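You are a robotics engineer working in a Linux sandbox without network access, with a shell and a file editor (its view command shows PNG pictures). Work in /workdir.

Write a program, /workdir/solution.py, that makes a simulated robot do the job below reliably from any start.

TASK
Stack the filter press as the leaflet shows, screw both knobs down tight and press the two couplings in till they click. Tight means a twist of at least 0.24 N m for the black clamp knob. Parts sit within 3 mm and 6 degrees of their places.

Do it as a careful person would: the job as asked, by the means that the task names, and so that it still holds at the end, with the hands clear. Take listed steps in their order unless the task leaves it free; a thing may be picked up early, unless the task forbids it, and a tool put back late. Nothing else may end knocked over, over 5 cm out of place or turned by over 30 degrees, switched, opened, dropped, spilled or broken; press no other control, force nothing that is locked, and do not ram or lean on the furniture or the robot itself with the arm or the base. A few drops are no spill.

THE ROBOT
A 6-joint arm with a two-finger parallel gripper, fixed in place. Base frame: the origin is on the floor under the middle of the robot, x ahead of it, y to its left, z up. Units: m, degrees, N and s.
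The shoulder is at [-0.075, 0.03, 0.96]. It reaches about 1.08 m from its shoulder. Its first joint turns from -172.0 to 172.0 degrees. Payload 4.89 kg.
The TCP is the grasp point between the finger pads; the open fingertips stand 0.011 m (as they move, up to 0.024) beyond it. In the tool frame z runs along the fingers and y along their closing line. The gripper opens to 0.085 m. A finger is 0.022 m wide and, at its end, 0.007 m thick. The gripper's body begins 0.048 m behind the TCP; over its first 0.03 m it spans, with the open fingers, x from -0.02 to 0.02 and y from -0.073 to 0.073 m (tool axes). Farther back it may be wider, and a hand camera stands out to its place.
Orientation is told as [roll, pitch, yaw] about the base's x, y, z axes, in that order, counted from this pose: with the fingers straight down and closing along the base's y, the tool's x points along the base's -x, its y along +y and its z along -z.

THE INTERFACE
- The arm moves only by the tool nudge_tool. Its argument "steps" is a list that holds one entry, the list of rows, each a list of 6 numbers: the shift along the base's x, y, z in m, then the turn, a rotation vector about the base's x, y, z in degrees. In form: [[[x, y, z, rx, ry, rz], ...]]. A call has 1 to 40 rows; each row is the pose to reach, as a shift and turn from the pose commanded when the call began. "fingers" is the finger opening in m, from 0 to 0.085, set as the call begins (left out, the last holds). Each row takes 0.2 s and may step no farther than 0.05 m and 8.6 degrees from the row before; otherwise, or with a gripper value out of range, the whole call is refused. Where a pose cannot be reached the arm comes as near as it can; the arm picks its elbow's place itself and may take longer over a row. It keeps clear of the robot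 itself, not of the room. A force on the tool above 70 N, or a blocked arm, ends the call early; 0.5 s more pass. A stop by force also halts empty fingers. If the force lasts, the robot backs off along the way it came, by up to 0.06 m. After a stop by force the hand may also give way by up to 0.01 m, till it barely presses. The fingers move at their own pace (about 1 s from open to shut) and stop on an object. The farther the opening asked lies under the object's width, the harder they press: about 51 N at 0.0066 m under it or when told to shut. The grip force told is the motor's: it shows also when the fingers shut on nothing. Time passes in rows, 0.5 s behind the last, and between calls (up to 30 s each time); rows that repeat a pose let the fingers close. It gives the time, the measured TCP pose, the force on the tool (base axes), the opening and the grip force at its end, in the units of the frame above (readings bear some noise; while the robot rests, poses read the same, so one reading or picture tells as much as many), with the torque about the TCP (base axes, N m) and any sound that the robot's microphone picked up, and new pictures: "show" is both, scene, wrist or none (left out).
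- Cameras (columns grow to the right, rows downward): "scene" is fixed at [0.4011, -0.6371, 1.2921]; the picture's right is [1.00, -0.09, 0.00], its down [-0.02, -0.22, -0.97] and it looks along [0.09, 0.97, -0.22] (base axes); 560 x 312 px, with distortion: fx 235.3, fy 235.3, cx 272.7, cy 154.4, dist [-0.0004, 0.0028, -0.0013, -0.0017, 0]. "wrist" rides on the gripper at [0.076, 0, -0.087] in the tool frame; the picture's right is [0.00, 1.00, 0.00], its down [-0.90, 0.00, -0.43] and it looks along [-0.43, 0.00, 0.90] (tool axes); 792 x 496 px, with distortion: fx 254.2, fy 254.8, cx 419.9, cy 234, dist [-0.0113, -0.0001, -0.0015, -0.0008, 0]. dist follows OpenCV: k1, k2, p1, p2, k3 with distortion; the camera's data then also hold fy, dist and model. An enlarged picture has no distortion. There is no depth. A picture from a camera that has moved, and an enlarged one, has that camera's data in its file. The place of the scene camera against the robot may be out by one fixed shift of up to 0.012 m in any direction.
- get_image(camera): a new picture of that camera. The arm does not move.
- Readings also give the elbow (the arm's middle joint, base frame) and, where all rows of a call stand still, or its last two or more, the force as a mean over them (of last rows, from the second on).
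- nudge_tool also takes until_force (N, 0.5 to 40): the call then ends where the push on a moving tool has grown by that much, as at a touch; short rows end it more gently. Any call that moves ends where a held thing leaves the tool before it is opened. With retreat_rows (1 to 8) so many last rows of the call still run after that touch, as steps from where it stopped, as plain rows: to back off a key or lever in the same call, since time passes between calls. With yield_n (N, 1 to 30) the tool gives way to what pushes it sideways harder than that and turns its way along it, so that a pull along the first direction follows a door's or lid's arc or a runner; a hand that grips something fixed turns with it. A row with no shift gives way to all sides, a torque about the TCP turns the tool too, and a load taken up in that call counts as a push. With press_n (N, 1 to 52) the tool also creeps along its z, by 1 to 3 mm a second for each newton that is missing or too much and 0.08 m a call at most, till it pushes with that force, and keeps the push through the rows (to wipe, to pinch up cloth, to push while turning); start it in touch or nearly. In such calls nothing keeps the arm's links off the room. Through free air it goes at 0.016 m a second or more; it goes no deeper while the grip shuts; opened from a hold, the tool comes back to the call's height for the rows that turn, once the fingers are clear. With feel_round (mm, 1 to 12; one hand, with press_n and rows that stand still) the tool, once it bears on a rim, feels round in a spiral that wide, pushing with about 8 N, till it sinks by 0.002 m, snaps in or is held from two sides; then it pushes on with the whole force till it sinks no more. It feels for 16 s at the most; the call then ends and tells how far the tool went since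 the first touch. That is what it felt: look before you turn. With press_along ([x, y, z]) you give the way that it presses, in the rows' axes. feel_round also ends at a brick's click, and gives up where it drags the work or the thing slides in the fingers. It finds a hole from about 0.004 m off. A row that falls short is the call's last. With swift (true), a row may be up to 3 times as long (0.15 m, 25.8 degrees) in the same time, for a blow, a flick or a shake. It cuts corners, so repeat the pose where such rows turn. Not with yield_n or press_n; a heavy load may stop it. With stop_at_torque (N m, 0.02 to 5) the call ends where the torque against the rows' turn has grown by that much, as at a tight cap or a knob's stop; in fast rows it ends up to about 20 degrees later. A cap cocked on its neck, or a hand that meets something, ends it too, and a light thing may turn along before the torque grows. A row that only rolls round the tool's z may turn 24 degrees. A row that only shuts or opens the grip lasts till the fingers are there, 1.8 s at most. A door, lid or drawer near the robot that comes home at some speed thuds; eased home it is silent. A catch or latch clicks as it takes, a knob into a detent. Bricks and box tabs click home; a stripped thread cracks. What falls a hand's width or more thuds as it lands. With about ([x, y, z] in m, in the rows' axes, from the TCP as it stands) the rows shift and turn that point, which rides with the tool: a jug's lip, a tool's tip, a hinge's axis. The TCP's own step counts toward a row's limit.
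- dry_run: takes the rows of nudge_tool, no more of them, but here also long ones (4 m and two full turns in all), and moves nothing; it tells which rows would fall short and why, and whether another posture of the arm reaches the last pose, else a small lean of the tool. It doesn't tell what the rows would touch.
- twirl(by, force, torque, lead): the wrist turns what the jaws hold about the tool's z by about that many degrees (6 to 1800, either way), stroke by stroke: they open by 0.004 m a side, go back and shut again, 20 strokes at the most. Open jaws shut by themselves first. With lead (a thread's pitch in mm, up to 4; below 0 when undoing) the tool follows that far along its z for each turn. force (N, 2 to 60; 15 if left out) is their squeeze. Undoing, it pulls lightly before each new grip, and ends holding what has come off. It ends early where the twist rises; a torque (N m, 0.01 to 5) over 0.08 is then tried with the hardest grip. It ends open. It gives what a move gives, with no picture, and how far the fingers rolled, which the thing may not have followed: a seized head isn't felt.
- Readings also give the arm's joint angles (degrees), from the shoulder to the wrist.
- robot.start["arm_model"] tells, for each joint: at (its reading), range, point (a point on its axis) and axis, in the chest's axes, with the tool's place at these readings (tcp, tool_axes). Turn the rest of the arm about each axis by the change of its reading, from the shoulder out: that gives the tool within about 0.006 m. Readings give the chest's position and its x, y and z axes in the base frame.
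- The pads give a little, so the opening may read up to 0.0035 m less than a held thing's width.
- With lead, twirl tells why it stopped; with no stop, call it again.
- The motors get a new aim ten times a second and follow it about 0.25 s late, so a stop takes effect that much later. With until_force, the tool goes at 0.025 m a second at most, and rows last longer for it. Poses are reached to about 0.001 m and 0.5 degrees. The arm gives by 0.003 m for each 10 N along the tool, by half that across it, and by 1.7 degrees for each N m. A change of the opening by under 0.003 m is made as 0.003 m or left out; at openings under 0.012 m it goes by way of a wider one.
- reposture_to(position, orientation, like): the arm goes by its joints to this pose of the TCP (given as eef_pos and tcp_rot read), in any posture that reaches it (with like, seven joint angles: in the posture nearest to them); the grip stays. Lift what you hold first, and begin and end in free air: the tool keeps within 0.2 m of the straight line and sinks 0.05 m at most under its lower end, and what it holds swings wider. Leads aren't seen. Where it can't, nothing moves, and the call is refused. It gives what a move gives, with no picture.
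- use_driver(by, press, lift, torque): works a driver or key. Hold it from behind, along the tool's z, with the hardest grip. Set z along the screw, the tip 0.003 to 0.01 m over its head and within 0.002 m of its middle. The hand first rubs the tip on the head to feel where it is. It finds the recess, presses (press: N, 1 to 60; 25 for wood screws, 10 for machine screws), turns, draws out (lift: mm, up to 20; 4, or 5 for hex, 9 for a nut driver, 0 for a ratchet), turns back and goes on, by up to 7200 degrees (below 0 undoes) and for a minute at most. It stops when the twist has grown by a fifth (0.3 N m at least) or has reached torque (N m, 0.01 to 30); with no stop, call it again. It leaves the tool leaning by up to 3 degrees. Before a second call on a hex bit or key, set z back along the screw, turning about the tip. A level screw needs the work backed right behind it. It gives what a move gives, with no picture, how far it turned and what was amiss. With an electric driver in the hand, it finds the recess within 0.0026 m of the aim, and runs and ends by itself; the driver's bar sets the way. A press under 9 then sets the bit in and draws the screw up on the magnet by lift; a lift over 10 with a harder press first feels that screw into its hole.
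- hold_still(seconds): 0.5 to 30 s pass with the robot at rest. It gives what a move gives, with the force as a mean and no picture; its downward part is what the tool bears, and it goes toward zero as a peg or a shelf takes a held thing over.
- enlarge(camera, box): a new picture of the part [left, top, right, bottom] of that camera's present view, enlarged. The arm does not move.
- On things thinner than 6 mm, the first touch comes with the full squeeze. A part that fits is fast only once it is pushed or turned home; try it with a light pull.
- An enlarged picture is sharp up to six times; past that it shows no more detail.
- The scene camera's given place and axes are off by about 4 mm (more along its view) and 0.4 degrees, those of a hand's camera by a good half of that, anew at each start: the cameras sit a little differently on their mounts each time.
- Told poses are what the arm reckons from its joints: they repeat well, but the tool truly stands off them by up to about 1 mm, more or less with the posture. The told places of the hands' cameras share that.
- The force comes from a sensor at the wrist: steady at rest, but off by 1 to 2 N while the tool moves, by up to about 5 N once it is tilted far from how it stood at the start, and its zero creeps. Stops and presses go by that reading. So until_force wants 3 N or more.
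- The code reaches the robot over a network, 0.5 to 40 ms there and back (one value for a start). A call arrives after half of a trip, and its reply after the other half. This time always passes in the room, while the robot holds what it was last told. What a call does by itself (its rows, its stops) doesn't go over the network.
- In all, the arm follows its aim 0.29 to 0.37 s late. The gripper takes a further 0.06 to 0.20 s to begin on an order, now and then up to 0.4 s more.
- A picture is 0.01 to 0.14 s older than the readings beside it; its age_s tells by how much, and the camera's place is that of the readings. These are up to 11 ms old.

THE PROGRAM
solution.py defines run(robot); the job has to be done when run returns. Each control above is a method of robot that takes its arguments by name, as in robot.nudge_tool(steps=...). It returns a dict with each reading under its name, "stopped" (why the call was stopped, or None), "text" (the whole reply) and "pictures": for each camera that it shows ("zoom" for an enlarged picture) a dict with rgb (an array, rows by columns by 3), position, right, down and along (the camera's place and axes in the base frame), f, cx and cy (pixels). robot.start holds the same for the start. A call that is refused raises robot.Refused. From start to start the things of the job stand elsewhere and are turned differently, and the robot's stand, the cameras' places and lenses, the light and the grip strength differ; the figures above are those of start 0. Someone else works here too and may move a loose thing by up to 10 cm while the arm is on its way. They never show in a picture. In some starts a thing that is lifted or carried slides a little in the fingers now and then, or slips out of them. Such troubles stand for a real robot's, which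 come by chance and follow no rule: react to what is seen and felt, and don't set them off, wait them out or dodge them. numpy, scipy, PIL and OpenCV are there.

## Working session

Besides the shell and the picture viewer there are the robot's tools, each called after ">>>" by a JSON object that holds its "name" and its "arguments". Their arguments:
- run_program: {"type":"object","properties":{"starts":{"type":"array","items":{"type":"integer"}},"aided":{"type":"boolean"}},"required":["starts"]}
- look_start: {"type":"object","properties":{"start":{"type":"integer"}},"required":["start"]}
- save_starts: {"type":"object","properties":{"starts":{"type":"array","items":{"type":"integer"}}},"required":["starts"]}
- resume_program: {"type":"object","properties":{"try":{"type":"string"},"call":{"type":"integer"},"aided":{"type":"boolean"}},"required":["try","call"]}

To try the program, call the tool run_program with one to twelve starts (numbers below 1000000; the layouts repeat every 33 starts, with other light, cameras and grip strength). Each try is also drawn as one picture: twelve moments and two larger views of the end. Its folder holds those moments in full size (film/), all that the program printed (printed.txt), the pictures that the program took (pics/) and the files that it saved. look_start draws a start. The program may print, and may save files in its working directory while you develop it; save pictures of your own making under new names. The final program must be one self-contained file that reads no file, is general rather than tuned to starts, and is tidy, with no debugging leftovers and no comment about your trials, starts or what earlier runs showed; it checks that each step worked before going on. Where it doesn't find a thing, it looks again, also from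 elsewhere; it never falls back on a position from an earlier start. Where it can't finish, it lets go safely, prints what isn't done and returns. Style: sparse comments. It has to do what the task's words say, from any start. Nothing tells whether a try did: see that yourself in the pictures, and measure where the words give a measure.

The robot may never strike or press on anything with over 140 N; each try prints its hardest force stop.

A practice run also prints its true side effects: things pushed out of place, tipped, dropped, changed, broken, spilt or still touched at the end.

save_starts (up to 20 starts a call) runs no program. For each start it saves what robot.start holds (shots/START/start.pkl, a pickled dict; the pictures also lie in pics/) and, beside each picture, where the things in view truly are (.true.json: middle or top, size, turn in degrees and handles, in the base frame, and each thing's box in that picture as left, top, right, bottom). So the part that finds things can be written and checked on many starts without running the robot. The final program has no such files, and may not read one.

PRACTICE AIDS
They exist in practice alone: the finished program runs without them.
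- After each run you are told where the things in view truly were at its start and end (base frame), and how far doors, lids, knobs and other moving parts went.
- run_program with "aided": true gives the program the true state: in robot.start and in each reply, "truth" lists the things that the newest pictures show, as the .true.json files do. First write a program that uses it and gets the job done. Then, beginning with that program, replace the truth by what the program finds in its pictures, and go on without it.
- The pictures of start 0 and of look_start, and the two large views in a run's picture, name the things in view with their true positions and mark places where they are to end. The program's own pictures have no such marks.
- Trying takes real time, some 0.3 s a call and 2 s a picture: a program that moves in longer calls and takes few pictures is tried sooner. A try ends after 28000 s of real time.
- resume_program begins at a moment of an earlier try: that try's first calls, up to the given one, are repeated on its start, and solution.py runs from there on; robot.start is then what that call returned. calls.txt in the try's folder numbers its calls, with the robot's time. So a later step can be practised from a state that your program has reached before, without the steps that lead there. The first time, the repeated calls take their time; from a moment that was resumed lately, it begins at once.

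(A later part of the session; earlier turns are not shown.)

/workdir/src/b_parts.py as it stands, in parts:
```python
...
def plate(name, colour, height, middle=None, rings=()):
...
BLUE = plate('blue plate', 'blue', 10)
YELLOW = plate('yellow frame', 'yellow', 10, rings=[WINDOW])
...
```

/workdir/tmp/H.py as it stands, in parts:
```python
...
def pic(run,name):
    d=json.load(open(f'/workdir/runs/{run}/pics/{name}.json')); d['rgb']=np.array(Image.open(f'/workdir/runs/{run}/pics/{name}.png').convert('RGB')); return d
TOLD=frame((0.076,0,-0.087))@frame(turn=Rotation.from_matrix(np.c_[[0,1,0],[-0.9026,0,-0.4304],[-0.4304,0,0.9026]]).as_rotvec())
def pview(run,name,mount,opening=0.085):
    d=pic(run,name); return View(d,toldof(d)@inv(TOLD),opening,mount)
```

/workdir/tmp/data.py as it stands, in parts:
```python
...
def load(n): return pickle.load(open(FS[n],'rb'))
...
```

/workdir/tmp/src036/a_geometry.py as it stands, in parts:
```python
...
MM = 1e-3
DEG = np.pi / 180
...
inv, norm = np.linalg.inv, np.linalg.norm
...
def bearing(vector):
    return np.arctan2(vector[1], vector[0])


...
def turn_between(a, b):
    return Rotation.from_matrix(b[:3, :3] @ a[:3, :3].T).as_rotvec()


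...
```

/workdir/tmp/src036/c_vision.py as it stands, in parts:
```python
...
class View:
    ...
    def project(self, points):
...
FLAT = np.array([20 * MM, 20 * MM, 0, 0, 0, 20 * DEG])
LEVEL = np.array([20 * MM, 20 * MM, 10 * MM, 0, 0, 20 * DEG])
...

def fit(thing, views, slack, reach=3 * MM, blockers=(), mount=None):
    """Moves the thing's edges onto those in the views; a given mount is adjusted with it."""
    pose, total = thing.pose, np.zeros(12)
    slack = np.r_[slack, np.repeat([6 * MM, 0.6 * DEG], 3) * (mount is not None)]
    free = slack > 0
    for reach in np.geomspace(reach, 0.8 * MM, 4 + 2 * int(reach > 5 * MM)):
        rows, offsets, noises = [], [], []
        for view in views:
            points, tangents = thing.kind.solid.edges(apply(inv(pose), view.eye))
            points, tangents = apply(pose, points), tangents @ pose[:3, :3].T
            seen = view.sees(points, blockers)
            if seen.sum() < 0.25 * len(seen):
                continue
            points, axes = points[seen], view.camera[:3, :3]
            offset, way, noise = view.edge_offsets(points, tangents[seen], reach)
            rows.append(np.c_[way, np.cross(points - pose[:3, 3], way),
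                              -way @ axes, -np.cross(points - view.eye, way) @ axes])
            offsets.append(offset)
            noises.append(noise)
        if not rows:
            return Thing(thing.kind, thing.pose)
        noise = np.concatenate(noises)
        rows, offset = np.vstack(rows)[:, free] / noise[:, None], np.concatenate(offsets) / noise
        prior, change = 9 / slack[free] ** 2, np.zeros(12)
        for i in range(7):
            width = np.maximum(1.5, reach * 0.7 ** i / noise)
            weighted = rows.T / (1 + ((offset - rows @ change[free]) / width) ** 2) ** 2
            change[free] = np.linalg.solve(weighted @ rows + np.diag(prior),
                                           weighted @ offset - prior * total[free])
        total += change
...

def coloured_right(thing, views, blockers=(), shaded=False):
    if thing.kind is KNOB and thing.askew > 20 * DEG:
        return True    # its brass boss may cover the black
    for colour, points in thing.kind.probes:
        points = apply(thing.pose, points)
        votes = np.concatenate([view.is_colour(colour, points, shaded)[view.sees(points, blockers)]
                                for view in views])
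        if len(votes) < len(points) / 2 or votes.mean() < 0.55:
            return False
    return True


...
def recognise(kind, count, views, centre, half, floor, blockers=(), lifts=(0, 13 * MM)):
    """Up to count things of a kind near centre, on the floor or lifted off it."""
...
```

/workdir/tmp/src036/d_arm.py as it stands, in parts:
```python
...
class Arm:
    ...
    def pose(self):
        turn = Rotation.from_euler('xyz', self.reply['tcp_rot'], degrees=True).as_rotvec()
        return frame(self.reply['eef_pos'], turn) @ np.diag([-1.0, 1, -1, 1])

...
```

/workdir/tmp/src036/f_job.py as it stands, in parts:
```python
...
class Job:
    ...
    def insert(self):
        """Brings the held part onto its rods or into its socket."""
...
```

View /workdir/tmp/m.png

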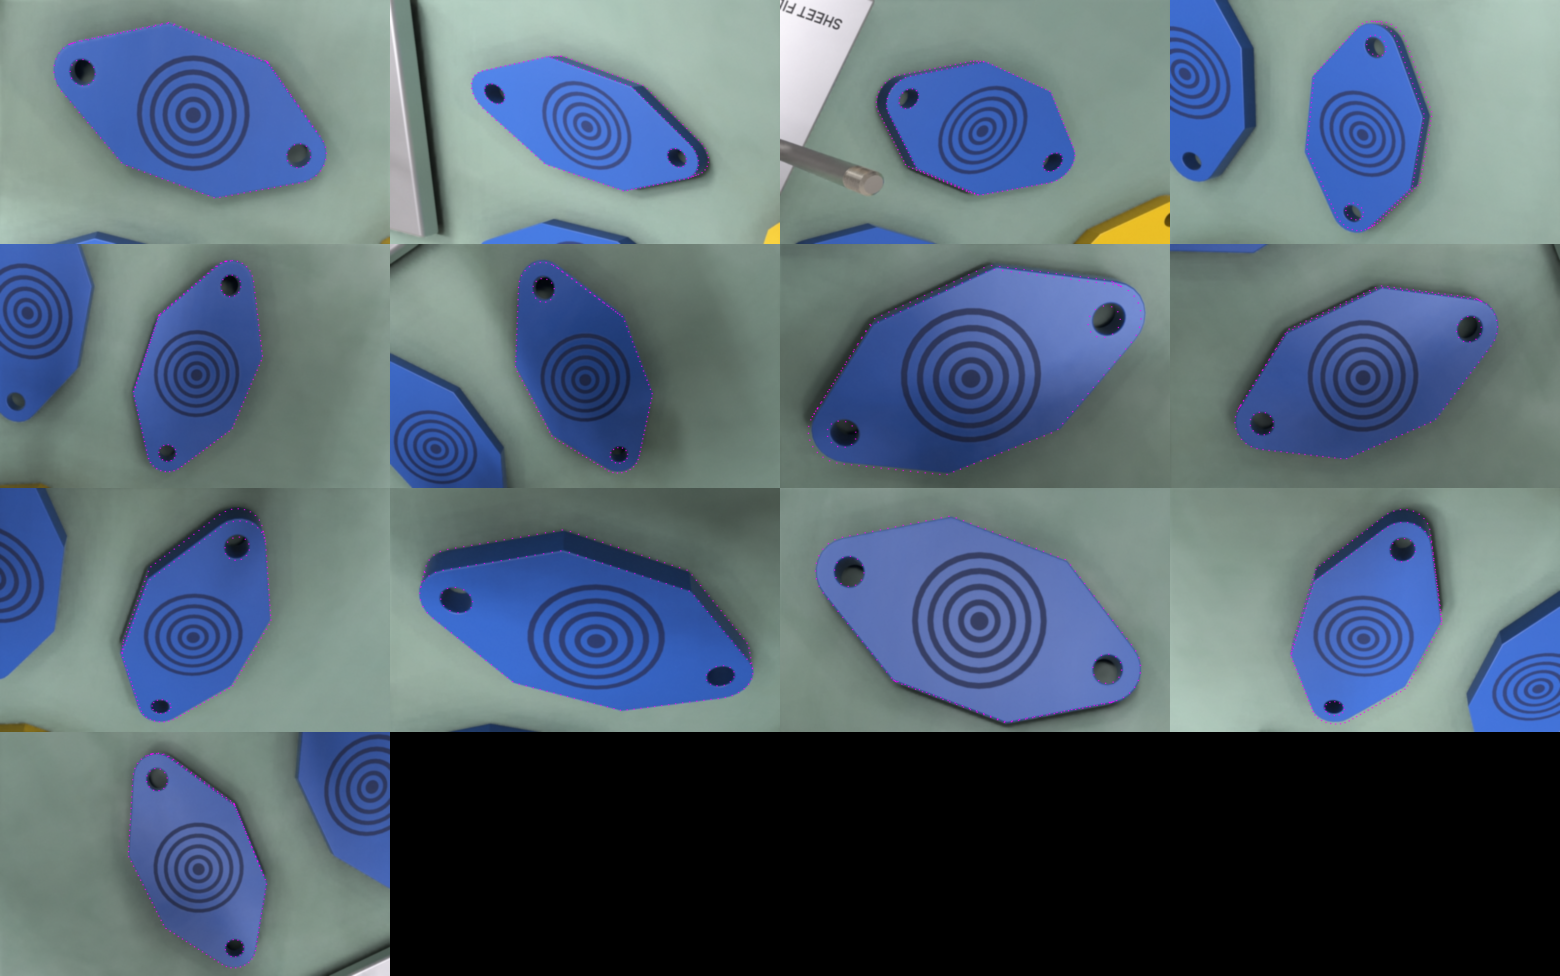

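```bash
cd /workdir; export OMP_NUM_THREADS=1; cat > tmp/t46.py <<'E'
import sys; sys.path.insert(0,'/workdir/tmp')
from Y import *
from scipy.optimize import least_squares
def calib_views(run):
    names=[f[:-4] for f in sorted(os.listdir(f'/workdir/runs/{run}/pics'),key=lambda s:int(s.split('_')[0])) if f.endswith('png')]
    z=[]; 
    i=next(i for i,n in enumerate(names) if 'zoom' in n); first=names[i-2]
    while i<len(names) and 'zoom' in names[i]: z.append(names[i]); i+=2
    return first,z
for run in sys.argv[1:]:
    first,names=calib_views(run); mount=TOLD.copy(); v=pview(run,first,mount)
    pl=[p for k in (BLUE,YELLOW) for p in recognise(k,3,[v],v.eye*[1,1,0]+[0,0,0.74],0.6,0.74,lifts=(0,))]
    z=pview(run,names[0],mount); plate=min(pl,key=lambda t:norm(z.project(t.middle)-z.size/2))
    views=[]
    for n in names:
        views.append(pview(run,n,mount)); plate=fit(plate,views,LEVEL,10*MM,mount=mount if len(views)>1 else None)
    print(run,len(views),f'{plate.quality:.2f}',plate.pose[2,3],(inv(TOLD)@mount)[:3,3]*1e3,turn_between(TOLD,mount)/DEG)
    if len(sys.argv)<4:
      for v,n in zip(views,names):
        t=fit(plate,[v],LEVEL,4*MM); print('   ',n,f'{t.quality:.2f}',((t.middle-plate.middle)*1e3).round(2),(turn_between(plate.pose,t.pose)/DEG).round(2)[2],'age',pic(run,n).get('age_s'),'eye',((v.eye-plate.middle)*1e3).round())
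E
python3 tmp/t46.py 036_start29 036_start27; grep -h "^#.* calibrate" runs/03[3456]*/log.txt | wc -l; python3 - <<'E'
import pickle,numpy as np
d=pickle.load(open('/workdir/shots/29/start.pkl','rb')); print(d['eef_pos'],d['tcp_rot'],d['pictures']['wrist']['position'],d['chest position'],d['joint angles'])
import json; t=json.load(open('/workdir/shots/29/pics/000_scene.true.json')); print(type(t), [ (u['name'],u.get('centre')) for u in (t if isinstance(t,list) else t.get('things',[])) if 'blue' in u['name']], list(t)[:5] if isinstance(t,dict) else '')
E
```

```text
036_start29 15 0.66 0.7400961081650014 [ 0.7104 -3.047   5.6807] [ 0.1968  0.0788 -0.1503]
    012_zoom 0.94 [-0.13 -0.28  0.14] -0.04 age 0.047 eye [-24. -37. 281.]
    015_zoom 0.99 [ 0.92 -0.33 -1.39] -0.16 age 0.042 eye [-253.   87.  371.]
    019_zoom 0.99 [-0.3   0.27 -0.49] -0.07 age 0.025 eye [ 205. -160.  371.]
    022_zoom 0.97 [-0.6   1.42  0.67] -0.3 age 0.041 eye [ -49. -193.  370.]
    026_zoom 0.95 [0.08 0.25 0.05] -0.05 age 0.023 eye [ 46. -17. 281.]
    029_zoom 1.00 [ 0.25 -1.16  0.1 ] -0.08 age 0.047 eye [ 15. -41. 171.]
    033_zoom 0.96 [ 0.89 -0.5  -0.16] 0.03 age 0.024 eye [ 50.  22. 171.]
    036_zoom 0.93 [-0.2  -0.02 -0.33] -0.04 age 0.044 eye [ 50.  22. 281.]
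    040_zoom 0.97 [1.28 0.03 0.96] -0.19 age 0.03 eye [134. -65. 207.]
    043_zoom 1.00 [-0.09 -0.26  0.24] -0.05 age 0.029 eye [ -75. -132.  175.]
    047_zoom 0.85 [-0.28 -0.27 -0.84] -0.04 age 0.035 eye [ 14.  36. 235.]
    050_zoom 1.00 [ 0.19 -0.7  -1.95] -0.47 age 0.018 eye [-132.   81.  206.]
    054_zoom 0.97 [-0.02 -0.08 -0.99] -0.08 age 0.031 eye [-13.  57. 281.]
    057_zoom 0.97 [ 1.23 -0.34 -0.45] 0.03 age 0.041 eye [-13.  57. 170.]
    061_zoom 0.99 [0.11 0.07 0.02] -0.11 age 0.019 eye [-48.  -6. 171.]
036_start27 14 0.89 0.7403844985170687 [-0.3153 -0.2161  0.2073] [-0.219   0.0931  0.0282]
    012_zoom 0.94 [ 0.48  0.29 -1.77] 0.02 age 0.034 eye [-30. -41. 286.]
    015_zoom 1.00 [ 0.82 -0.43 -1.1 ] 0.04 age 0.029 eye [-233.  122.  376.]
    019_zoom 1.00 [-0.7   0.7  -1.16] 0.01 age 0.032 eye [ 173. -203.  376.]
    022_zoom 0.97 [-0.17  0.1  -0.69] 0.17 age 0.046 eye [ 42. -32. 287.]
    026_zoom 0.98 [-0.04 -0.03 -0.08] -0.05 age 0.021 eye [  8. -51. 177.]
    029_zoom 0.92 [ 0.08 -0.19 -0.35] 0.26 age 0.046 eye [ 52.   5. 177.]
    033_zoom 0.97 [-0.46 -0.2  -1.13] 0.07 age 0.045 eye [ 52.   5. 287.]
    036_zoom 1.00 [ 0.02  0.52 -0.39] 0.04 age 0.038 eye [123. -97. 210.]
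    040_zoom 0.99 [ 0.19  0.25 -0.53] -0.02 age 0.039 eye [ -99. -127.  179.]
    043_zoom 0.95 [-0.51 -0.28 -1.32] 0.07 age 0.048 eye [ 22.  25. 239.]
    047_zoom 1.00 [ 0.41 -0.24 -0.7 ] 0.11 age 0.045 eye [-118.   96.  211.]
    050_zoom 0.85 [ 0.19 -0.09 -1.32] 0.0 age 0.045 eye [ -4.  51. 286.]
    054_zoom 0.80 [-0.03 -0.36 -0.61] -0.13 age 0.024 eye [ -4.  50. 177.]
    057_zoom 0.98 [ 0.3  -0.04 -0.59] 0.18 age 0.029 eye [-48.  -6. 177.]
32
[0.1841, 0.3906, 1.044] [0.2, 0.3, -0.3] [0.1098 0.3911 1.1319] [-0.0, -0.0001, 0.9598] [53.1, -13.0, 0.0, 116.0, 103.0, 89.6, 53.4]
<class 'dict'> [('blue drain plate', [0.248, 0.451, 0.745]), ('blue drain plate', [0.407, 0.634, 0.745]), ('blue drain plate', [0.472, 0.693, 0.745])] ['time_s', 'things']
```

```bash
cd /workdir; export OMP_NUM_THREADS=1; cat > tmp/t47.py <<'E'
import sys; sys.path.insert(0,'/workdir/tmp')
from Y import *
import S, inspect
src=open('/workdir/src/c_vision.py').read(); a=src.index('def fit('); b=src.index('def coloured_right')
def variant(end,extra):
    s=src[a:b].replace('0.8 * MM, 4',f'({end} if mount is not None else 0.8) * MM, 4').replace('noise = np.concatenate(noises)',f'noise = np.hypot(np.concatenate(noises), {extra} * MM * (mount is not None))')
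    g=dict(vars(S)); exec(s,g); return g['fit']
V={'now':fit,'2/0.6':variant(2,0.6)}
def calib_views(run):
    names=[f[:-4] for f in sorted(os.listdir(f'/workdir/runs/{run}/pics'),key=lambda s:int(s.split('_')[0])) if f.endswith('png')]
    z=[]; i=next(i for i,n in enumerate(names) if 'zoom' in n); first=names[i-2]
    while i<len(names) and 'zoom' in names[i]: z.append(names[i]); i+=2
    return first,z
for run in sys.argv[1:]:
  first,names=calib_views(run); v=pview(run,first,TOLD)
  pl=[p for k in (BLUE,YELLOW) for p in recognise(k,3,[v],v.eye*[1,1,0]+[0,0,0.74],0.6,0.74,lifts=(0,))]
  z=pview(run,names[0],TOLD); plate0=min(pl,key=lambda t:norm(z.project(t.middle)-z.size/2))
  for key,f in V.items():
    mount=TOLD.copy(); views=[]; plate=plate0
    for n in names:
        views.append(pview(run,n,mount)); plate=f(plate,views,LEVEL,10*MM,mount=mount if len(views)>1 else None)
    e=np.array([(fit(plate,[v],FLAT,4*MM).middle-plate.middle)[:2]*1e3 for v in views])
    print(run,key,len(views),f'q{plate.quality:.2f} floor {plate.pose[2,3]*1e3:.1f}',((inv(TOLD)@mount)[:3,3]*1e3).round(1),(turn_between(TOLD,mount)/DEG).round(2),'rms %.2f max %.2f'%(np.sqrt((e**2).sum(1).mean()),norm(e,axis=1).max()),flush=True)
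E
(python3 tmp/t47.py 036_start29 036_start27 036_start1 036_start10 036_start13 036_start14 > tmp/a.txt &  python3 tmp/t47.py 036_start15 036_start20 036_start28 036_start30 036_start31 036_start32 > tmp/b.txt; wait); cat tmp/a.txt tmp/b.txt
```

```text
036_start29 now 15 q0.66 floor 740.1 [ 0.7 -3.   5.7] [ 0.2   0.08 -0.15] rms 0.76 max 1.88
036_start29 2/0.6 15 q0.96 floor 740.0 [ 0.4 -2.8  6. ] [ 0.13  0.13 -0.15] rms 0.68 max 1.67
036_start27 now 14 q0.89 floor 740.4 [-0.3 -0.2  0.2] [-0.22  0.09  0.03] rms 0.22 max 0.42
036_start27 2/0.6 14 q0.99 floor 740.2 [-0.3 -0.5  0.2] [-0.22  0.06  0.03] rms 0.23 max 0.42
036_start1 now 14 q0.89 floor 740.3 [ 1.5 -0.8  2.1] [ 0.02 -0.02  0.22] rms 0.36 max 1.10
036_start1 2/0.6 14 q0.99 floor 740.3 [ 1.2 -1.   2.4] [-0.03 -0.05  0.19] rms 0.26 max 0.47
036_start10 now 14 q0.88 floor 740.2 [-1.2  0.6  0.9] [-0.2  -0.12  0.17] rms 0.21 max 0.48
036_start10 2/0.6 14 q0.98 floor 740.1 [-1.2  0.6  0.9] [-0.2  -0.11  0.17] rms 0.21 max 0.43
036_start13 now 15 q0.89 floor 740.2 [-1.1 -0.1  0.5] [-0.    0.14  0.14] rms 0.24 max 0.51
036_start13 2/0.6 15 q0.99 floor 740.3 [-1.1 -0.1  0.4] [-0.    0.15  0.14] rms 0.24 max 0.46
036_start14 now 15 q0.85 floor 739.8 [ 0.3 -1.6  3.3] [0.01 0.12 0.3 ] rms 0.29 max 0.57
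036_start14 2/0.6 15 q1.00 floor 739.6 [ 0.1 -1.8  3.5] [-0.02  0.11  0.26] rms 0.29 max 0.49
036_start15 now 14 q0.89 floor 739.7 [ 0.7  0.6 -1.1] [0.08 0.17 0.08] rms 0.37 max 1.23
036_start15 2/0.6 14 q0.99 floor 739.7 [ 1.1  0.3 -1. ] [0.16 0.13 0.13] rms 0.27 max 0.61
036_start20 now 15 q0.92 floor 740.3 [ 0.5 -1.  -1.1] [-0.17  0.14 -0.01] rms 0.23 max 0.32
036_start20 2/0.6 15 q0.99 floor 740.3 [ 0.5 -1.1 -1.3] [-0.17  0.12 -0.01] rms 0.24 max 0.37
036_start28 now 14 q0.86 floor 739.3 [-1.9 -1.2  0.8] [-0.01 -0.24  0.24] rms 0.63 max 2.14
036_start28 2/0.6 14 q0.99 floor 739.5 [-1.5 -1.   1.2] [ 0.1  -0.16  0.21] rms 0.45 max 1.29
036_start30 now 15 q0.88 floor 739.8 [ 1.1  0.2 -2.1] [ 0.02 -0.02 -0.19] rms 0.31 max 0.95
036_start30 2/0.6 15 q0.99 floor 739.9 [ 1.3 -0.  -2.1] [ 0.06 -0.05 -0.17] rms 0.26 max 0.61
036_start31 now 15 q0.87 floor 740.2 [ 1.9 -0.5 -0. ] [ 0.09 -0.14  0.01] rms 0.23 max 0.43
036_start31 2/0.6 15 q1.00 floor 739.9 [ 1.9 -0.9  0.1] [ 0.09 -0.17  0.  ] rms 0.24 max 0.34
036_start32 now 15 q0.92 floor 739.9 [-0.4 -2.1  1.2] [-0.28 -0.11 -0.47] rms 0.21 max 0.39
036_start32 2/0.6 15 q0.98 floor 740.0 [-0.4 -2.2  1.1] [-0.29 -0.13 -0.48] rms 0.22 max 0.36
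```

```bash
cd /workdir; export OMP_NUM_THREADS=1; sed -e "s/^V=.*/V={'2\/0.6':variant(2,0.6)}/" tmp/t47.py > tmp/t48.py; cat >> tmp/t48.py <<'E'
    for v,x in zip(views,e):
        t=fit(plate,[v],LEVEL,4*MM)
        print('   ',x.round(2),'level',((t.middle-plate.middle)*1e3).round(1),'yaw %.2f'%(turn_between(plate.pose,t.pose)[2]/DEG),'tool az %.0f lean %.0f'%(bearing(v.tool[:,0])/DEG,np.degrees(np.arcsin(v.tool[2,0]))),'pos',((v.tool[:3,3]-plate.middle)*1e3).round(), 'q%.2f'%t.quality)
E
python3 tmp/t48.py 036_start29 036_start28; cat runs/036_start29/pics/033_zoom.json; cat runs/036_start29/pics/032_wrist.json
```

```text
036_start29 2/0.6 15 q0.96 floor 740.0 [ 0.4 -2.8  6. ] [ 0.13  0.13 -0.15] rms 0.68 max 1.67
    [-0.14 -0.17] level [-0.1 -0.2  0. ] yaw -0.04 tool az -118 lean 0 pos [ 13.  30. 201.] q0.94
    [-0.21  0.12] level [ 0.9 -0.3 -1.9] yaw -0.18 tool az -118 lean -0 pos [-216.  154.  290.] q0.99
    [-0.28  0.21] level [-0.4  0.3 -0.2] yaw -0.06 tool az -118 lean 0 pos [242. -94. 290.] q0.99
    [-0.68  1.53] level [-0.7  1.4  0.3] yaw -0.26 tool az -28 lean -0 pos [-117. -156.  290.] q0.97
    [-0.06  0.27] level [-0.1  0.3 -0.1] yaw -0.08 tool az -28 lean -0 pos [-21.  20. 201.] q0.95
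    [ 0.25 -0.94] level [ 0.3 -0.9  0. ] yaw -0.07 tool az -73 lean 0 pos [-6. 32. 90.] q1.00
    [ 0.72 -0.51] level [ 0.7 -0.5 -0.2] yaw -0.02 tool az 17 lean 0 pos [-23.   1.  91.] q0.96
    [-0.25 -0.07] level [-0.3 -0.1 -0.4] yaw -0.06 tool az 17 lean 0 pos [-24.   1. 201.] q0.94
    [0.64 0.27] level [1.  0.1 0.9] yaw -0.18 tool az -29 lean -25 pos [ 44. -15. 166.] q0.98
    [0.12 0.12] level [ 0.  -0.1  0.2] yaw -0.05 tool az -118 lean -30 pos [-24. -39. 143.] q1.00
    [-0.19  0.16] level [-0.3 -0.2 -1. ] yaw -0.05 tool az -119 lean 20 pos [ 36.  74. 133.] q0.89
    [-0.41 -0.33] level [ 0.4 -0.8 -2.1] yaw -0.45 tool az 152 lean -25 pos [-42.  31. 165.] q1.00
    [-0.21  0.16] level [-0.  -0.2 -1.1] yaw -0.06 tool az 107 lean 0 pos [  8. -16. 201.] q0.97
    [ 0.97 -0.28] level [ 1.1 -0.5 -0.5] yaw 0.03 tool az 107 lean 0 pos [  8. -16.  90.] q0.98
    [0.28 0.03] level [ 0.3  0.  -0.1] yaw -0.13 tool az -164 lean -0 pos [25. 15. 90.] q0.99
036_start28 2/0.6 14 q0.99 floor 739.5 [-1.5 -1.   1.2] [ 0.1  -0.16  0.21] rms 0.45 max 1.29
    [-0.07  0.06] level [-0.   0.1 -0.3] yaw 0.06 tool az -125 lean -0 pos [ 10.  23. 201.] q0.99
    [ 0.4  -0.36] level [ 0.9 -0.6 -0.7] yaw -0.05 tool az -125 lean -0 pos [-202.  173.  291.] q0.98
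    [-1.06  0.74] level [-1.   0.7  0. ] yaw -0.00 tool az -125 lean -0 pos [ 222. -128.  291.] q0.99
    [-0.17 -0.11] level [-0.4  0.1 -1.1] yaw 0.09 tool az -35 lean 0 pos [-25.  17. 201.] q0.97
    [ 0.29 -0.31] level [ 0.3 -0.3 -0.2] yaw 0.07 tool az -80 lean 0 pos [-8. 27. 91.] q0.91
    [ 0.1  -0.15] level [-0.  -0.1 -0.5] yaw -0.16 tool az 10 lean 0 pos [-29.  -2.  91.] q0.90
    [-0.07  0.11] level [-0.3  0.1 -1.3] yaw 0.04 tool az 10 lean 0 pos [-29.  -2. 201.] q0.95
    [-0.18  0.29] level [0.  0.1 0.4] yaw -0.01 tool az -35 lean -25 pos [ 36. -27. 166.] q1.00
    [-0.05 -0.18] level [ 0.2  0.2 -0.5] yaw -0.09 tool az -126 lean -30 pos [-35. -42. 144.] q1.00
    [ 0.18 -0.39] level [-0.1 -0.4 -1. ] yaw 0.11 tool az -125 lean 20 pos [ 39.  63. 134.] q0.92
    [-0.2   0.01] level [ 0.3 -0.2 -1. ] yaw -0.08 tool az 145 lean -25 pos [-44.  30. 166.] q0.99
    [-0.13  0.21] level [ 0.1 -0.2 -1.8] yaw -0.10 tool az 100 lean -0 pos [  1. -23. 201.] q0.95
    [0.31 0.2 ] level [ 0.5 -0.1 -0.6] yaw 0.04 tool az 100 lean -0 pos [ -0. -23.  91.] q0.90
    [ 0.18 -0.14] level [ 0.2 -0.1 -0.2] yaw -0.07 tool az -170 lean -0 pos [21.  6. 91.] q1.00
{"position": [0.4573, 0.6566, 0.9227], "right": [0.2855, -0.9584, -0.0022], "down": [-0.8654, -0.2588, 0.4293], "along": [-0.4119, -0.1206, -0.9032], "f": 1116.0, "cx": 333.2, "cy": 422.1, "age_s": 0.024}{"position": [0.4573, 0.6566, 0.9227], "right": [0.2856, -0.9583, -0.0022], "down": [-0.8654, -0.2589, 0.4293], "along": [-0.4119, -0.1206, -0.9032], "f": 254.2, "cx": 419.9, "cy": 234.0, "fy": 254.8, "dist": [-0.0113, -0.0001, -0.0015, -0.0008, 0], "model": "radial", "age_s": 0.041}
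```

```bash
cd /workdir; grep -H "inspect\|STRAYS\|INJECT\|TROUBLE\|UNKNOWN\|Error" runs/036_start{13,15,20,14,10,31}/log.txt | sed 's/runs.036_//; s/.log.txt//' | cut -c1-260
```

```text
start13:#77 INJECT blue plate at press frame [-83.6  155.35 124.54]
start13:TROUBLE injected drop
start13:TROUBLE stopped in row 1: the held thing left the tool; the commanded pose is now the measured one
start13:#187 INJECT yellow frame at press frame [  2.13 419.94  54.83]
start13:TROUBLE injected drop
start13:#339 INJECT blue plate at press frame [-69.6  171.42  54.62]
start13:TROUBLE injected drop
start13:#395 INJECT brown pad at press frame [-220.23   18.41  153.56]
start13:TROUBLE injected drop
start13:#494 INJECT head plate at press frame [-249.71 -284.45   56.73]
start13:TROUBLE injected drop
start13:#550 INJECT sleeve at press frame [-219.97 -220.48  116.33]
start13:TROUBLE injected drop
start13:   UNKNOWN {'name': 'white sleeve', 'centre': [0.568, 0.252, 0.748], 'size': [0.018, 0.018, 0.022], 'yaw': -25.0, 'tilt': 90}
start13:#582 t1027 s10 inspect sleeve q0.78 tilt 91 at [567.36 252.89 748.93] err [-0.64  0.89  0.93] true tilt 90 -> sleeve q0.78 tilt 90 at [567.89 251.97 748.66] err [-0.11 -0.03  0.66] true tilt 90
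start13:#582 STRAYS missing ['sleeve'] cpu 4 found 1
start13:TypeError: can't multiply sequence by non-int of type 'numpy.bool'
start15:#100 INJECT white pad at press frame [ 18.73 -92.32 177.35]
start15:TROUBLE injected drop
start15:#126 t221 s1 inspect black pad q0.65 tilt 0 at [739.92 353.23 757.12] err [-1.08  0.23  1.12] true tilt 0 -> black pad q0.81 tilt 0 at [740.3  353.07 756.98] err [-0.7   0.07  0.98] true tilt 0
start15:TROUBLE the fingers missed the white pad
start15:#159 t299 s1 inspect white pad q0.88 tilt 0 at [677.13 409.73 759.34] err [ 0.13 -0.27  1.34] true tilt 177 -> white pad q0.75 tilt 0 at [676.82 409.68 758.27] err [-0.18 -0.32  0.27] true tilt 177
start15:TROUBLE the fingers missed the white pad
start15:#192 t378 s1 inspect white pad q0.78 tilt 0 at [675.91 411.67 759.49] err [-0.09 -0.33  1.49] true tilt 177 -> white pad q0.87 tilt 0 at [675.33 411.87 759.  ] err [-0.67 -0.13  1.  ] true tilt 177
start15:#201 t389 s1 inspect black pad q0.62 tilt 0 at [740.11 353.25 756.46] err [-0.89  0.25  0.46] true tilt 0 -> black pad q0.95 tilt 0 at [740.41 352.93 756.43] err [-0.59 -0.07  0.43] true tilt 0
start15:TROUBLE the fingers missed the white pad
start15:#234 t465 s1 inspect white pad q0.79 tilt 0 at [676.31 413.25 759.5 ] err [-0.69  0.25  1.5 ] true tilt 177 -> NONE
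start15:#249 t504 s1 inspect white pad q0.86 tilt 3 at [676.21 413.57 759.01] err [-0.79  0.57  1.01] true tilt 177 -> white pad q0.77 tilt 0 at [676.05 413.46 759.43] err [-0.95  0.46  1.43] true tilt 177
start15:#249 STRAYS missing ['white pad'] cpu 22 found 1
start15:TROUBLE stopped in row 9: the held thing left the tool; the commanded pose is now the measured one
start15:#362 INJECT blue plate at press frame [ 29.93 171.68 179.  ]
start15:TROUBLE injected drop
start15:TROUBLE stopped in row 12: the held thing left the tool; the commanded pose is now the measured one
start15:TROUBLE stopped in row 15: the held thing left the tool; the commanded pose is now the measured one
start15:   UNKNOWN {'name': 'yellow spacer frame', 'centre': [0.676, 0.508, 0.757], 'size': [0.114, 0.056, 0.01], 'yaw': -91.0, 'tilt': 21}
start15:#498 t961 s5 inspect knob q0.63 tilt 0 at [709.29 479.34 750.13] err [-0.71  0.34  0.13] true tilt 0 -> NONE
start15:#513 t990 s5 inspect yellow frame q0.89 tilt 21 at [675.52 507.76 757.85] err [-0.48 -0.24  0.85] true tilt 21 -> yellow frame q0.97 tilt 21 at [676.2  508.17 756.43] err [ 0.2   0.17 -0.57] true tilt 21
start15:#513 STRAYS missing ['yellow frame'] cpu 7 found 1
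start15:TypeError: can't multiply sequence by non-int of type 'numpy.bool'
start20:#77 INJECT blue plate at press frame [ 43.28  59.15 180.46]
start20:TROUBLE injected drop
start20:   UNKNOWN {'name': 'blue drain plate', 'centre': [0.676, 0.574, 0.755], 'size': [0.114, 0.056, 0.01], 'yaw': -42.0, 'tilt': 21}
start20:#103 t198 s0 inspect blue plate q0.60 tilt 0 at [675.92 573.97 745.13] err [-0.08 -0.03 -9.87] true tilt 21 -> blue plate q0.83 tilt 21 at [676.61 574.02 755.29] err [0.61 0.02 0.29] true tilt 21
start20:TypeError: can't multiply sequence by non-int of type 'numpy.bool'
start14:TROUBLE stopped in row 18: the held thing left the tool; the commanded pose is now the measured one
start14:#389 INJECT sleeve at press frame [ -37.09 -304.09  185.28]
start14:TROUBLE injected drop
start14:TROUBLE a pose was out of reach
start14:#463 t770 s11 inspect sleeve q0.91 tilt 0 at [868.88 512.07 750.82] err [-0.12  0.07 -0.18] true tilt 0 -> NONE
start14:#478 t810 s11 inspect sleeve q0.88 tilt 3 at [869.16 512.23 750.17] err [ 0.16  0.23 -0.83] true tilt 0 -> sleeve q0.72 tilt 0 at [869.11 511.63 750.82] err [ 0.11 -0.37 -0.18] true tilt 0
start14:#478 STRAYS missing ['sleeve'] cpu 19 found 1
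start14:#509 INJECT sleeve at press frame [ -21.59 -247.9   184.99]
start14:TROUBLE injected drop
start14:   UNKNOWN {'name': 'white sleeve', 'centre': [0.749, 0.381, 0.748], 'size': [0.018, 0.018, 0.022], 'yaw': 26.0, 'tilt': 90}
start14:#535 t912 s11 inspect sleeve q0.62 tilt 0 at [890.53 303.49 760.27] FALSE -> NONE
start14:TROUBLE the sleeve is not where it was
start14:   UNKNOWN {'name': 'white sleeve', 'centre': [0.749, 0.381, 0.748], 'size': [0.018, 0.018, 0.022], 'yaw': 26.0, 'tilt': 90}
start14:#571 t992 s11 inspect sleeve q0.68 tilt 95 at [749.48 380.32 748.81] err [ 0.48 -0.68  0.81] true tilt 90 -> sleeve q0.72 tilt 90 at [748.75 380.64 748.57] err [-0.25 -0.36  0.57] true tilt 90
start14:#571 STRAYS missing ['sleeve'] cpu 7 found 1
start14:TypeError: can't multiply sequence by non-int of type 'numpy.bool'
start10:#70 t117 s0 inspect black pad q0.61 tilt 0 at [829.52 388.54 755.  ] err [-0.48  0.54 -1.  ] true tilt 0 -> black pad q0.80 tilt 0 at [829.47 388.44 756.31] err [-0.53  0.44  0.31] true tilt 0
start10:TROUBLE the blue plate is not where it was
start10:#382 INJECT sleeve at press frame [-196.16 -117.66  185.35]
start10:TROUBLE injected drop
start10:   UNKNOWN {'name': 'white sleeve', 'centre': [0.676, 0.193, 0.748], 'size': [0.018, 0.018, 0.022], 'yaw': -165.0, 'tilt': 90}
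start10:#414 t672 s10 inspect sleeve q0.68 tilt 101 at [675.81 194.85 749.09] err [-0.19  1.85  1.09] true tilt 90 -> NONE
start10:#414 STRAYS missing ['sleeve'] cpu 22 found 0
start10:TROUBLE the sleeve does not come home
start10:   UNKNOWN {'name': 'white sleeve', 'centre': [0.592, 0.501, 0.872], 'size': [0.018, 0.018, 0.022], 'yaw': -156.0, 'tilt': 0}
start10:   UNKNOWN {'name': 'white sleeve', 'centre': [0.676, 0.193, 0.748], 'size': [0.018, 0.018, 0.022], 'yaw': -165.0, 'tilt': 90}
start10:#473 t771 s10 inspect sleeve q0.61 tilt 0 at [991.66 193.75 761.06] FALSE -> NONE
start10:TROUBLE the sleeve does not come home
start10:   UNKNOWN {'name': 'white sleeve', 'centre': [0.592, 0.501, 0.872], 'size': [0.018, 0.018, 0.022], 'yaw': -156.0, 'tilt': 0}
start10:   UNKNOWN {'name': 'white sleeve', 'centre': [0.676, 0.193, 0.748], 'size': [0.018, 0.018, 0.022], 'yaw': -165.0, 'tilt': 90}
start10:#521 t841 s11 inspect sleeve q0.60 tilt 87 at [677.2  193.16 746.67] err [ 1.2   0.16 -1.33] true tilt 90 -> sleeve q0.74 tilt 90 at [676.41 192.87 748.3 ] err [ 0.41 -0.13  0.3 ] true tilt 90
start10:#521 STRAYS missing ['sleeve'] cpu 8 found 1
start10:TypeError: can't multiply sequence by non-int of type 'numpy.bool'
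start31:#375 INJECT sleeve at press frame [  12.92 -291.77   61.85]
start31:TROUBLE injected drop
start31:#431 INJECT sleeve at press frame [-190.96  -86.6   158.42]
start31:TROUBLE injected drop
start31:TROUBLE the sleeve does not come home
start31:   UNKNOWN {'name': 'white sleeve', 'centre': [0.621, 0.543, 0.872], 'size': [0.018, 0.018, 0.022], 'yaw': 67.0, 'tilt': 0}
start31:TROUBLE the sleeve does not come home
start31:   UNKNOWN {'name': 'white sleeve', 'centre': [0.621, 0.543, 0.872], 'size': [0.018, 0.018, 0.022], 'yaw': 67.0, 'tilt': 0}
start31:#554 INJECT knob at press frame [-193.25  -85.01  184.91]
start31:TROUBLE injected drop
start31:#663 INJECT green coupling at press frame [-45.89 171.13  44.28]
start31:TROUBLE injected drop
start31:TROUBLE the green coupling is not where it was
start31:#726 t1489 s14 inspect green coupling q0.59 tilt 90 at [470.43 663.96 747.81] err [-0.57 -0.04 -0.19] true tilt 90 -> green coupling q0.65 tilt 90 at [470.79 664.04 747.84] err [-0.21  0.04 -0.16] true tilt 90
start31:#827 INJECT red coupling at press frame [ -53.11 -293.06  143.78]
start31:TROUBLE injected drop
```

```bash
cd /workdir; sed -n '/^#100 INJECT/,/^#3[0-9][0-9].*insert/p' runs/036_start15/log.txt | cut -c1-210 | grep -v survey | head -70; grep -n "out of reach" -B8 -A3 runs/036_start14/log.txt | cut -c1-220;  grep -n "not where it was" -B4 runs/036_start31/log.txt runs/036_start10/log.txt| cut -c1-220
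```

```text
#100 INJECT white pad at press frame [ 18.73 -92.32 177.35]
      #101 nudge_tool stop=None ['heard: thud'] p=[0.5885, 0.4334, 0.9245] F=[-0.1, 0.1, 0.5] open=0.0679 
TROUBLE injected drop
--- #101 take_stock 1 white pad
#126 t221 s1 inspect black pad q0.65 tilt 0 at [739.92 353.23 757.12] err [-1.08  0.23  1.12] true tilt 0 -> black pad q0.81 tilt 0 at [740.3  353.07 756.98] err [-0.7   0.07  0.98] true tilt 0
--- #126 fit_next 1 white pad
#130   measure white pad q0.89 d=[-0.13 -0.02 -0.15] r=[0.   0.   0.27] err [-0.49  0.46  1.49]
#130 grasp cost 17.7 w69 h-9.0 lean 8
#133 t238 s1 lower short 0.0 F=[-0.4  0.1  0.9] d=[ 0.31 -0.01  0.15] r=[ 0.32 -0.23  0.28]
   opening 0.0661 F 0.0
TROUBLE the fingers missed the white pad
--- #134 take_stock 1 white pad
#159 t299 s1 inspect white pad q0.88 tilt 0 at [677.13 409.73 759.34] err [ 0.13 -0.27  1.34] true tilt 177 -> white pad q0.75 tilt 0 at [676.82 409.68 758.27] err [-0.18 -0.32  0.27] true tilt 177
--- #159 fit_next 1 white pad
#163   measure white pad q0.98 d=[ 0.5  -0.17 -2.03] r=[ 0.    0.   -0.55] err [ 0.63 -0.44 -0.69]
#163 grasp cost 19.9 w69 h-9.0 lean 41
#166 t318 s1 lower short 0.0 F=[-1.6 -0.4  0.7] d=[ 0.17 -0.18  0.13] r=[-0.08 -0.13  0.01]
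   opening 0.0653 F 1.9
TROUBLE the fingers missed the white pad
--- #167 take_stock 1 white pad
#192 t378 s1 inspect white pad q0.78 tilt 0 at [675.91 411.67 759.49] err [-0.09 -0.33  1.49] true tilt 177 -> white pad q0.87 tilt 0 at [675.33 411.87 759.  ] err [-0.67 -0.13  1.  ] true tilt 177
#201 t389 s1 inspect black pad q0.62 tilt 0 at [740.11 353.25 756.46] err [-0.89  0.25  0.46] true tilt 0 -> black pad q0.95 tilt 0 at [740.41 352.93 756.43] err [-0.59 -0.07  0.43] true tilt 0
--- #201 fit_next 1 white pad
#205   measure white pad q0.98 d=[ 0.49 -0.01 -1.1 ] r=[ 0.    0.   -0.03] err [ 0.4  -0.34  0.4 ]
#205 grasp cost 22.0 w69 h-4.5 lean 26
#208 t407 s1 lower short 0.0 F=[-1.2  0.2  0.8] d=[-0.05  0.13 -0.1 ] r=[-0.1 -0.  -0. ]
   opening 0.0661 F 0.0
TROUBLE the fingers missed the white pad
--- #209 take_stock 1 white pad
#234 t465 s1 inspect white pad q0.79 tilt 0 at [676.31 413.25 759.5 ] err [-0.69  0.25  1.5 ] true tilt 177 -> NONE
#238   measure press q0.73 d=[-0.23 -0.16  0.  ] r=[ 0.    0.   -0.32] 
#240 t472 s1 sight NONE seat err [-88.5   20.68  29.63]
#249 t504 s1 inspect white pad q0.86 tilt 3 at [676.21 413.57 759.01] err [-0.79  0.57  1.01] true tilt 177 -> white pad q0.77 tilt 0 at [676.05 413.46 759.43] err [-0.95  0.46  1.43] true tilt 177
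#249 STRAYS missing ['white pad'] cpu 22 found 1
#253   measure white pad q0.81 d=[ 0.16 -0.44 -0.5 ] r=[ 0.  -0.   0.4] err [-0.79  0.03  0.93]
#253 grasp cost 24.0 w69 h0.0 lean 8
#256 t520 s1 lower short 0.0 F=[-0.8  0.2  1.3] d=[-0.55  0.24  0.01] r=[-0.32 -0.17  0.16]
#261 t525 s1 measure_held white pad q0.96 d=[-0.07 -0.11  1.22] r=[ 1.24 -3.26  0.72] err [-0.3   0.76 -0.6 ]
#261 t525 s1 pick_up white pad direct=False opening=0.0687 F=16.0 lean=7 askew=0
#264 t531 s1 measure_held white pad q0.89 d=[-0.01 -0.01 -0.08] r=[0.47 0.34 0.02] err [-0.37 -0.07 -0.44]
#265 t534 s1 lower short 0.0 F=[-1.3  0.   1.4] d=[-0.17 -0.1   0.47] r=[-0.  -0.   0.4]
#267 t537 s1 put_down 
--- #267 fit_next 1 white pad
#271   measure white pad q0.97 d=[ 0.03 -0.26  0.32] r=[ 0.   -0.    1.26] err [-0.77  0.15 -0.05]
      #274 nudge_tool stop=stopped in row 9: the force on the tool changed by as much as was aske [] p=[0.536, 0.1204, 0.7577] F=[0.2, 0.3, 2.0] open=0.0641 
#274 t545 s1 lower short 6.8 F=[0.2 0.3 2. ] d=[-0.23  0.25  6.83] r=[-0.23 -0.19  0.12]
#279 t550 s1 measure_held white pad q0.96 d=[ 0.04 -0.01  0.44] r=[-0.05 -0.39 -0.05] err [-0.8   0.07 -0.59]
#279 t550 s1 pick_up white pad direct=True opening=0.056 F=16.3 lean=0 askew=0
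#283 t557 s1 measure_held white pad q0.95 d=[ 0.2  -0.05 -0.39] r=[-0.14  0.34 -0.01] err [-0.86 -0.01 -0.61]
#286 t564 s1 lower short 0.0 F=[ 0.2 -0.6  1.1] d=[-0.3   0.12  0.17] r=[ 0.38  0.26 -0.16]
#286 t564 s1 insert 
#292   measure press q0.86 d=[0.05 0.3  0.  ] r=[ 0.    0.   -0.11] 
#294 t572 s1 sight q0.99 off [-0.62  0.25  0.3 ] err [-1.08  0.23 -0.07] seat err [-0.46 -0.02 -0.37]
--- #294 fit_next 2 yellow frame
#298   measure yellow frame q0.94 d=[-0.11  0.02  0.42] r=[ 0.    0.   -0.23] err [-0.39 -0.51  0.05]
#301 t584 s2 lower short 0.0 F=[ 0.  -0.4  0.7] d=[-0.21  0.61  0.54] r=[-0.25 -0.2   0.37]
#305 t588 s2 measure_held yellow frame q0.95 d=[0.21 0.49 0.08] r=[-0.26 -0.15 -0.19] err [-0.7  -0.34 -0.04]
#305 t588 s2 pick_up yellow frame direct=True opening=0.056 F=27.3 lean=0 askew=0
      #307 nudge_tool stop=stopped in row 9: the held thing left the tool; the commanded pose is  ['heard: thud'] p=[0.3962, 0.4159, 0.9382] F=[0.0, -0.5, 0.6] open=0.0516 
TROUBLE stopped in row 9: the held thing left the tool; the commanded pose is now the measured one
--- #307 take_stock 2 yellow frame
--- #323 fit_next 2 yellow frame
#327   measure yellow frame q0.96 d=[0.27 0.14 0.2 ] r=[ 0.    0.   -0.03] err [-1.11  0.45 -0.17]
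#330 t657 s2 lower short 0.0 F=[ 0.1 -0.4  1.2] d=[ 0.11  0.15 -0.24] r=[ 0.01 -0.1  -0.02]
#334 t661 s2 measure_held yellow frame q0.88 d=[-0.55  0.24 -0.55] r=[-0.36 -0.47  0.02] err [-0.73  0.36 -0.22]
#334 t661 s2 pick_up yellow frame direct=True opening=0.056 F=27.3 lean=0 askew=0
#338 t668 s2 measure_held yellow frame q0.91 d=[-0.15  0.03  0.11] r=[ 0.04 -0.1   0.03] err [-0.    0.49  0.47]
#341 t676 s2 lower short 0.0 F=[-0.1  0.1  0.5] d=[-0.02 -0.12 -0.16] r=[0.11 0.08 0.02]
#341 t676 s2 insert 
141-#424 t707 s10 insert 
142-#430   measure press q0.63 d=[-0.28 -0.73  0.  ] r=[ 0.    0.   -0.12] 
143-#432 t714 s10 sight q0.84 off [ 0.22 -1.02  2.45] err [-0.12 -0.92  3.28] seat err [-0.34  0.1   0.82]
144---- #432 fit_next 11 sleeve
145-#436   measure sleeve q0.58 d=[-0.08 -0.59  0.  ] r=[ 0.    0.   12.72] err [-0.11 -0.71 -0.18]
146-#436 grasp cost 15.7 w18 h7.9 lean -26
147-      #438 nudge_tool stop=None [] p=[0.8688, 0.5018, 0.8088] F=[-0.1, 0.2, 0.8] open=0.0345 
148-   opening 0.0345 F 0.1
149:TROUBLE a pose was out of reach
150---- #438 take_stock 11 sleeve
151-#454 t753 s11 survey cpu 10 leaflets [0.98] loose 5/5 sle0.91 kno0.81 kno0.80 gre0.72 red0.77
152-#463 t770 s11 inspect sleeve q0.91 tilt 0 at [868.88 512.07 750.82] err [-0.12  0.07 -0.18] true tilt 0 -> NONE
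runs/036_start31/log.txt-255-      #695 nudge_tool stop=stopped in row 8: the force on the tool changed by as much as was aske [] p=[0.4644, 0.666, 0.7667] F=[-0.2, -0.2, 0.5] open=0.0168 
runs/036_start31/log.txt-256-#695 t1431 s14 lower short 1.5 F=[-0.2 -0.2  0.5] d=[-0.05  0.11  1.52] r=[ 0.05 -0.31  0.14]
runs/036_start31/log.txt-257-#697 t1434 s14 put_down 
runs/036_start31/log.txt-258-#701   measure green coupling NONE
runs/036_start31/log.txt:259:TROUBLE the green coupling is not where it was
--
runs/036_start10/log.txt-33-#146   measure press q0.79 d=[0.06 0.09 0.  ] r=[0.   0.   0.02] 
runs/036_start10/log.txt-34-#148 t241 s2 sight q0.98 off [-0.95  0.11 -0.37] err [-0.9   0.35 -0.83] seat err [ 0.05  0.23 -0.46]
runs/036_start10/log.txt-35---- #148 fit_next 3 blue plate
runs/036_start10/log.txt-36-#152   measure blue plate NONE
runs/036_start10/log.txt:37:TROUBLE the blue plate is not where it was
```

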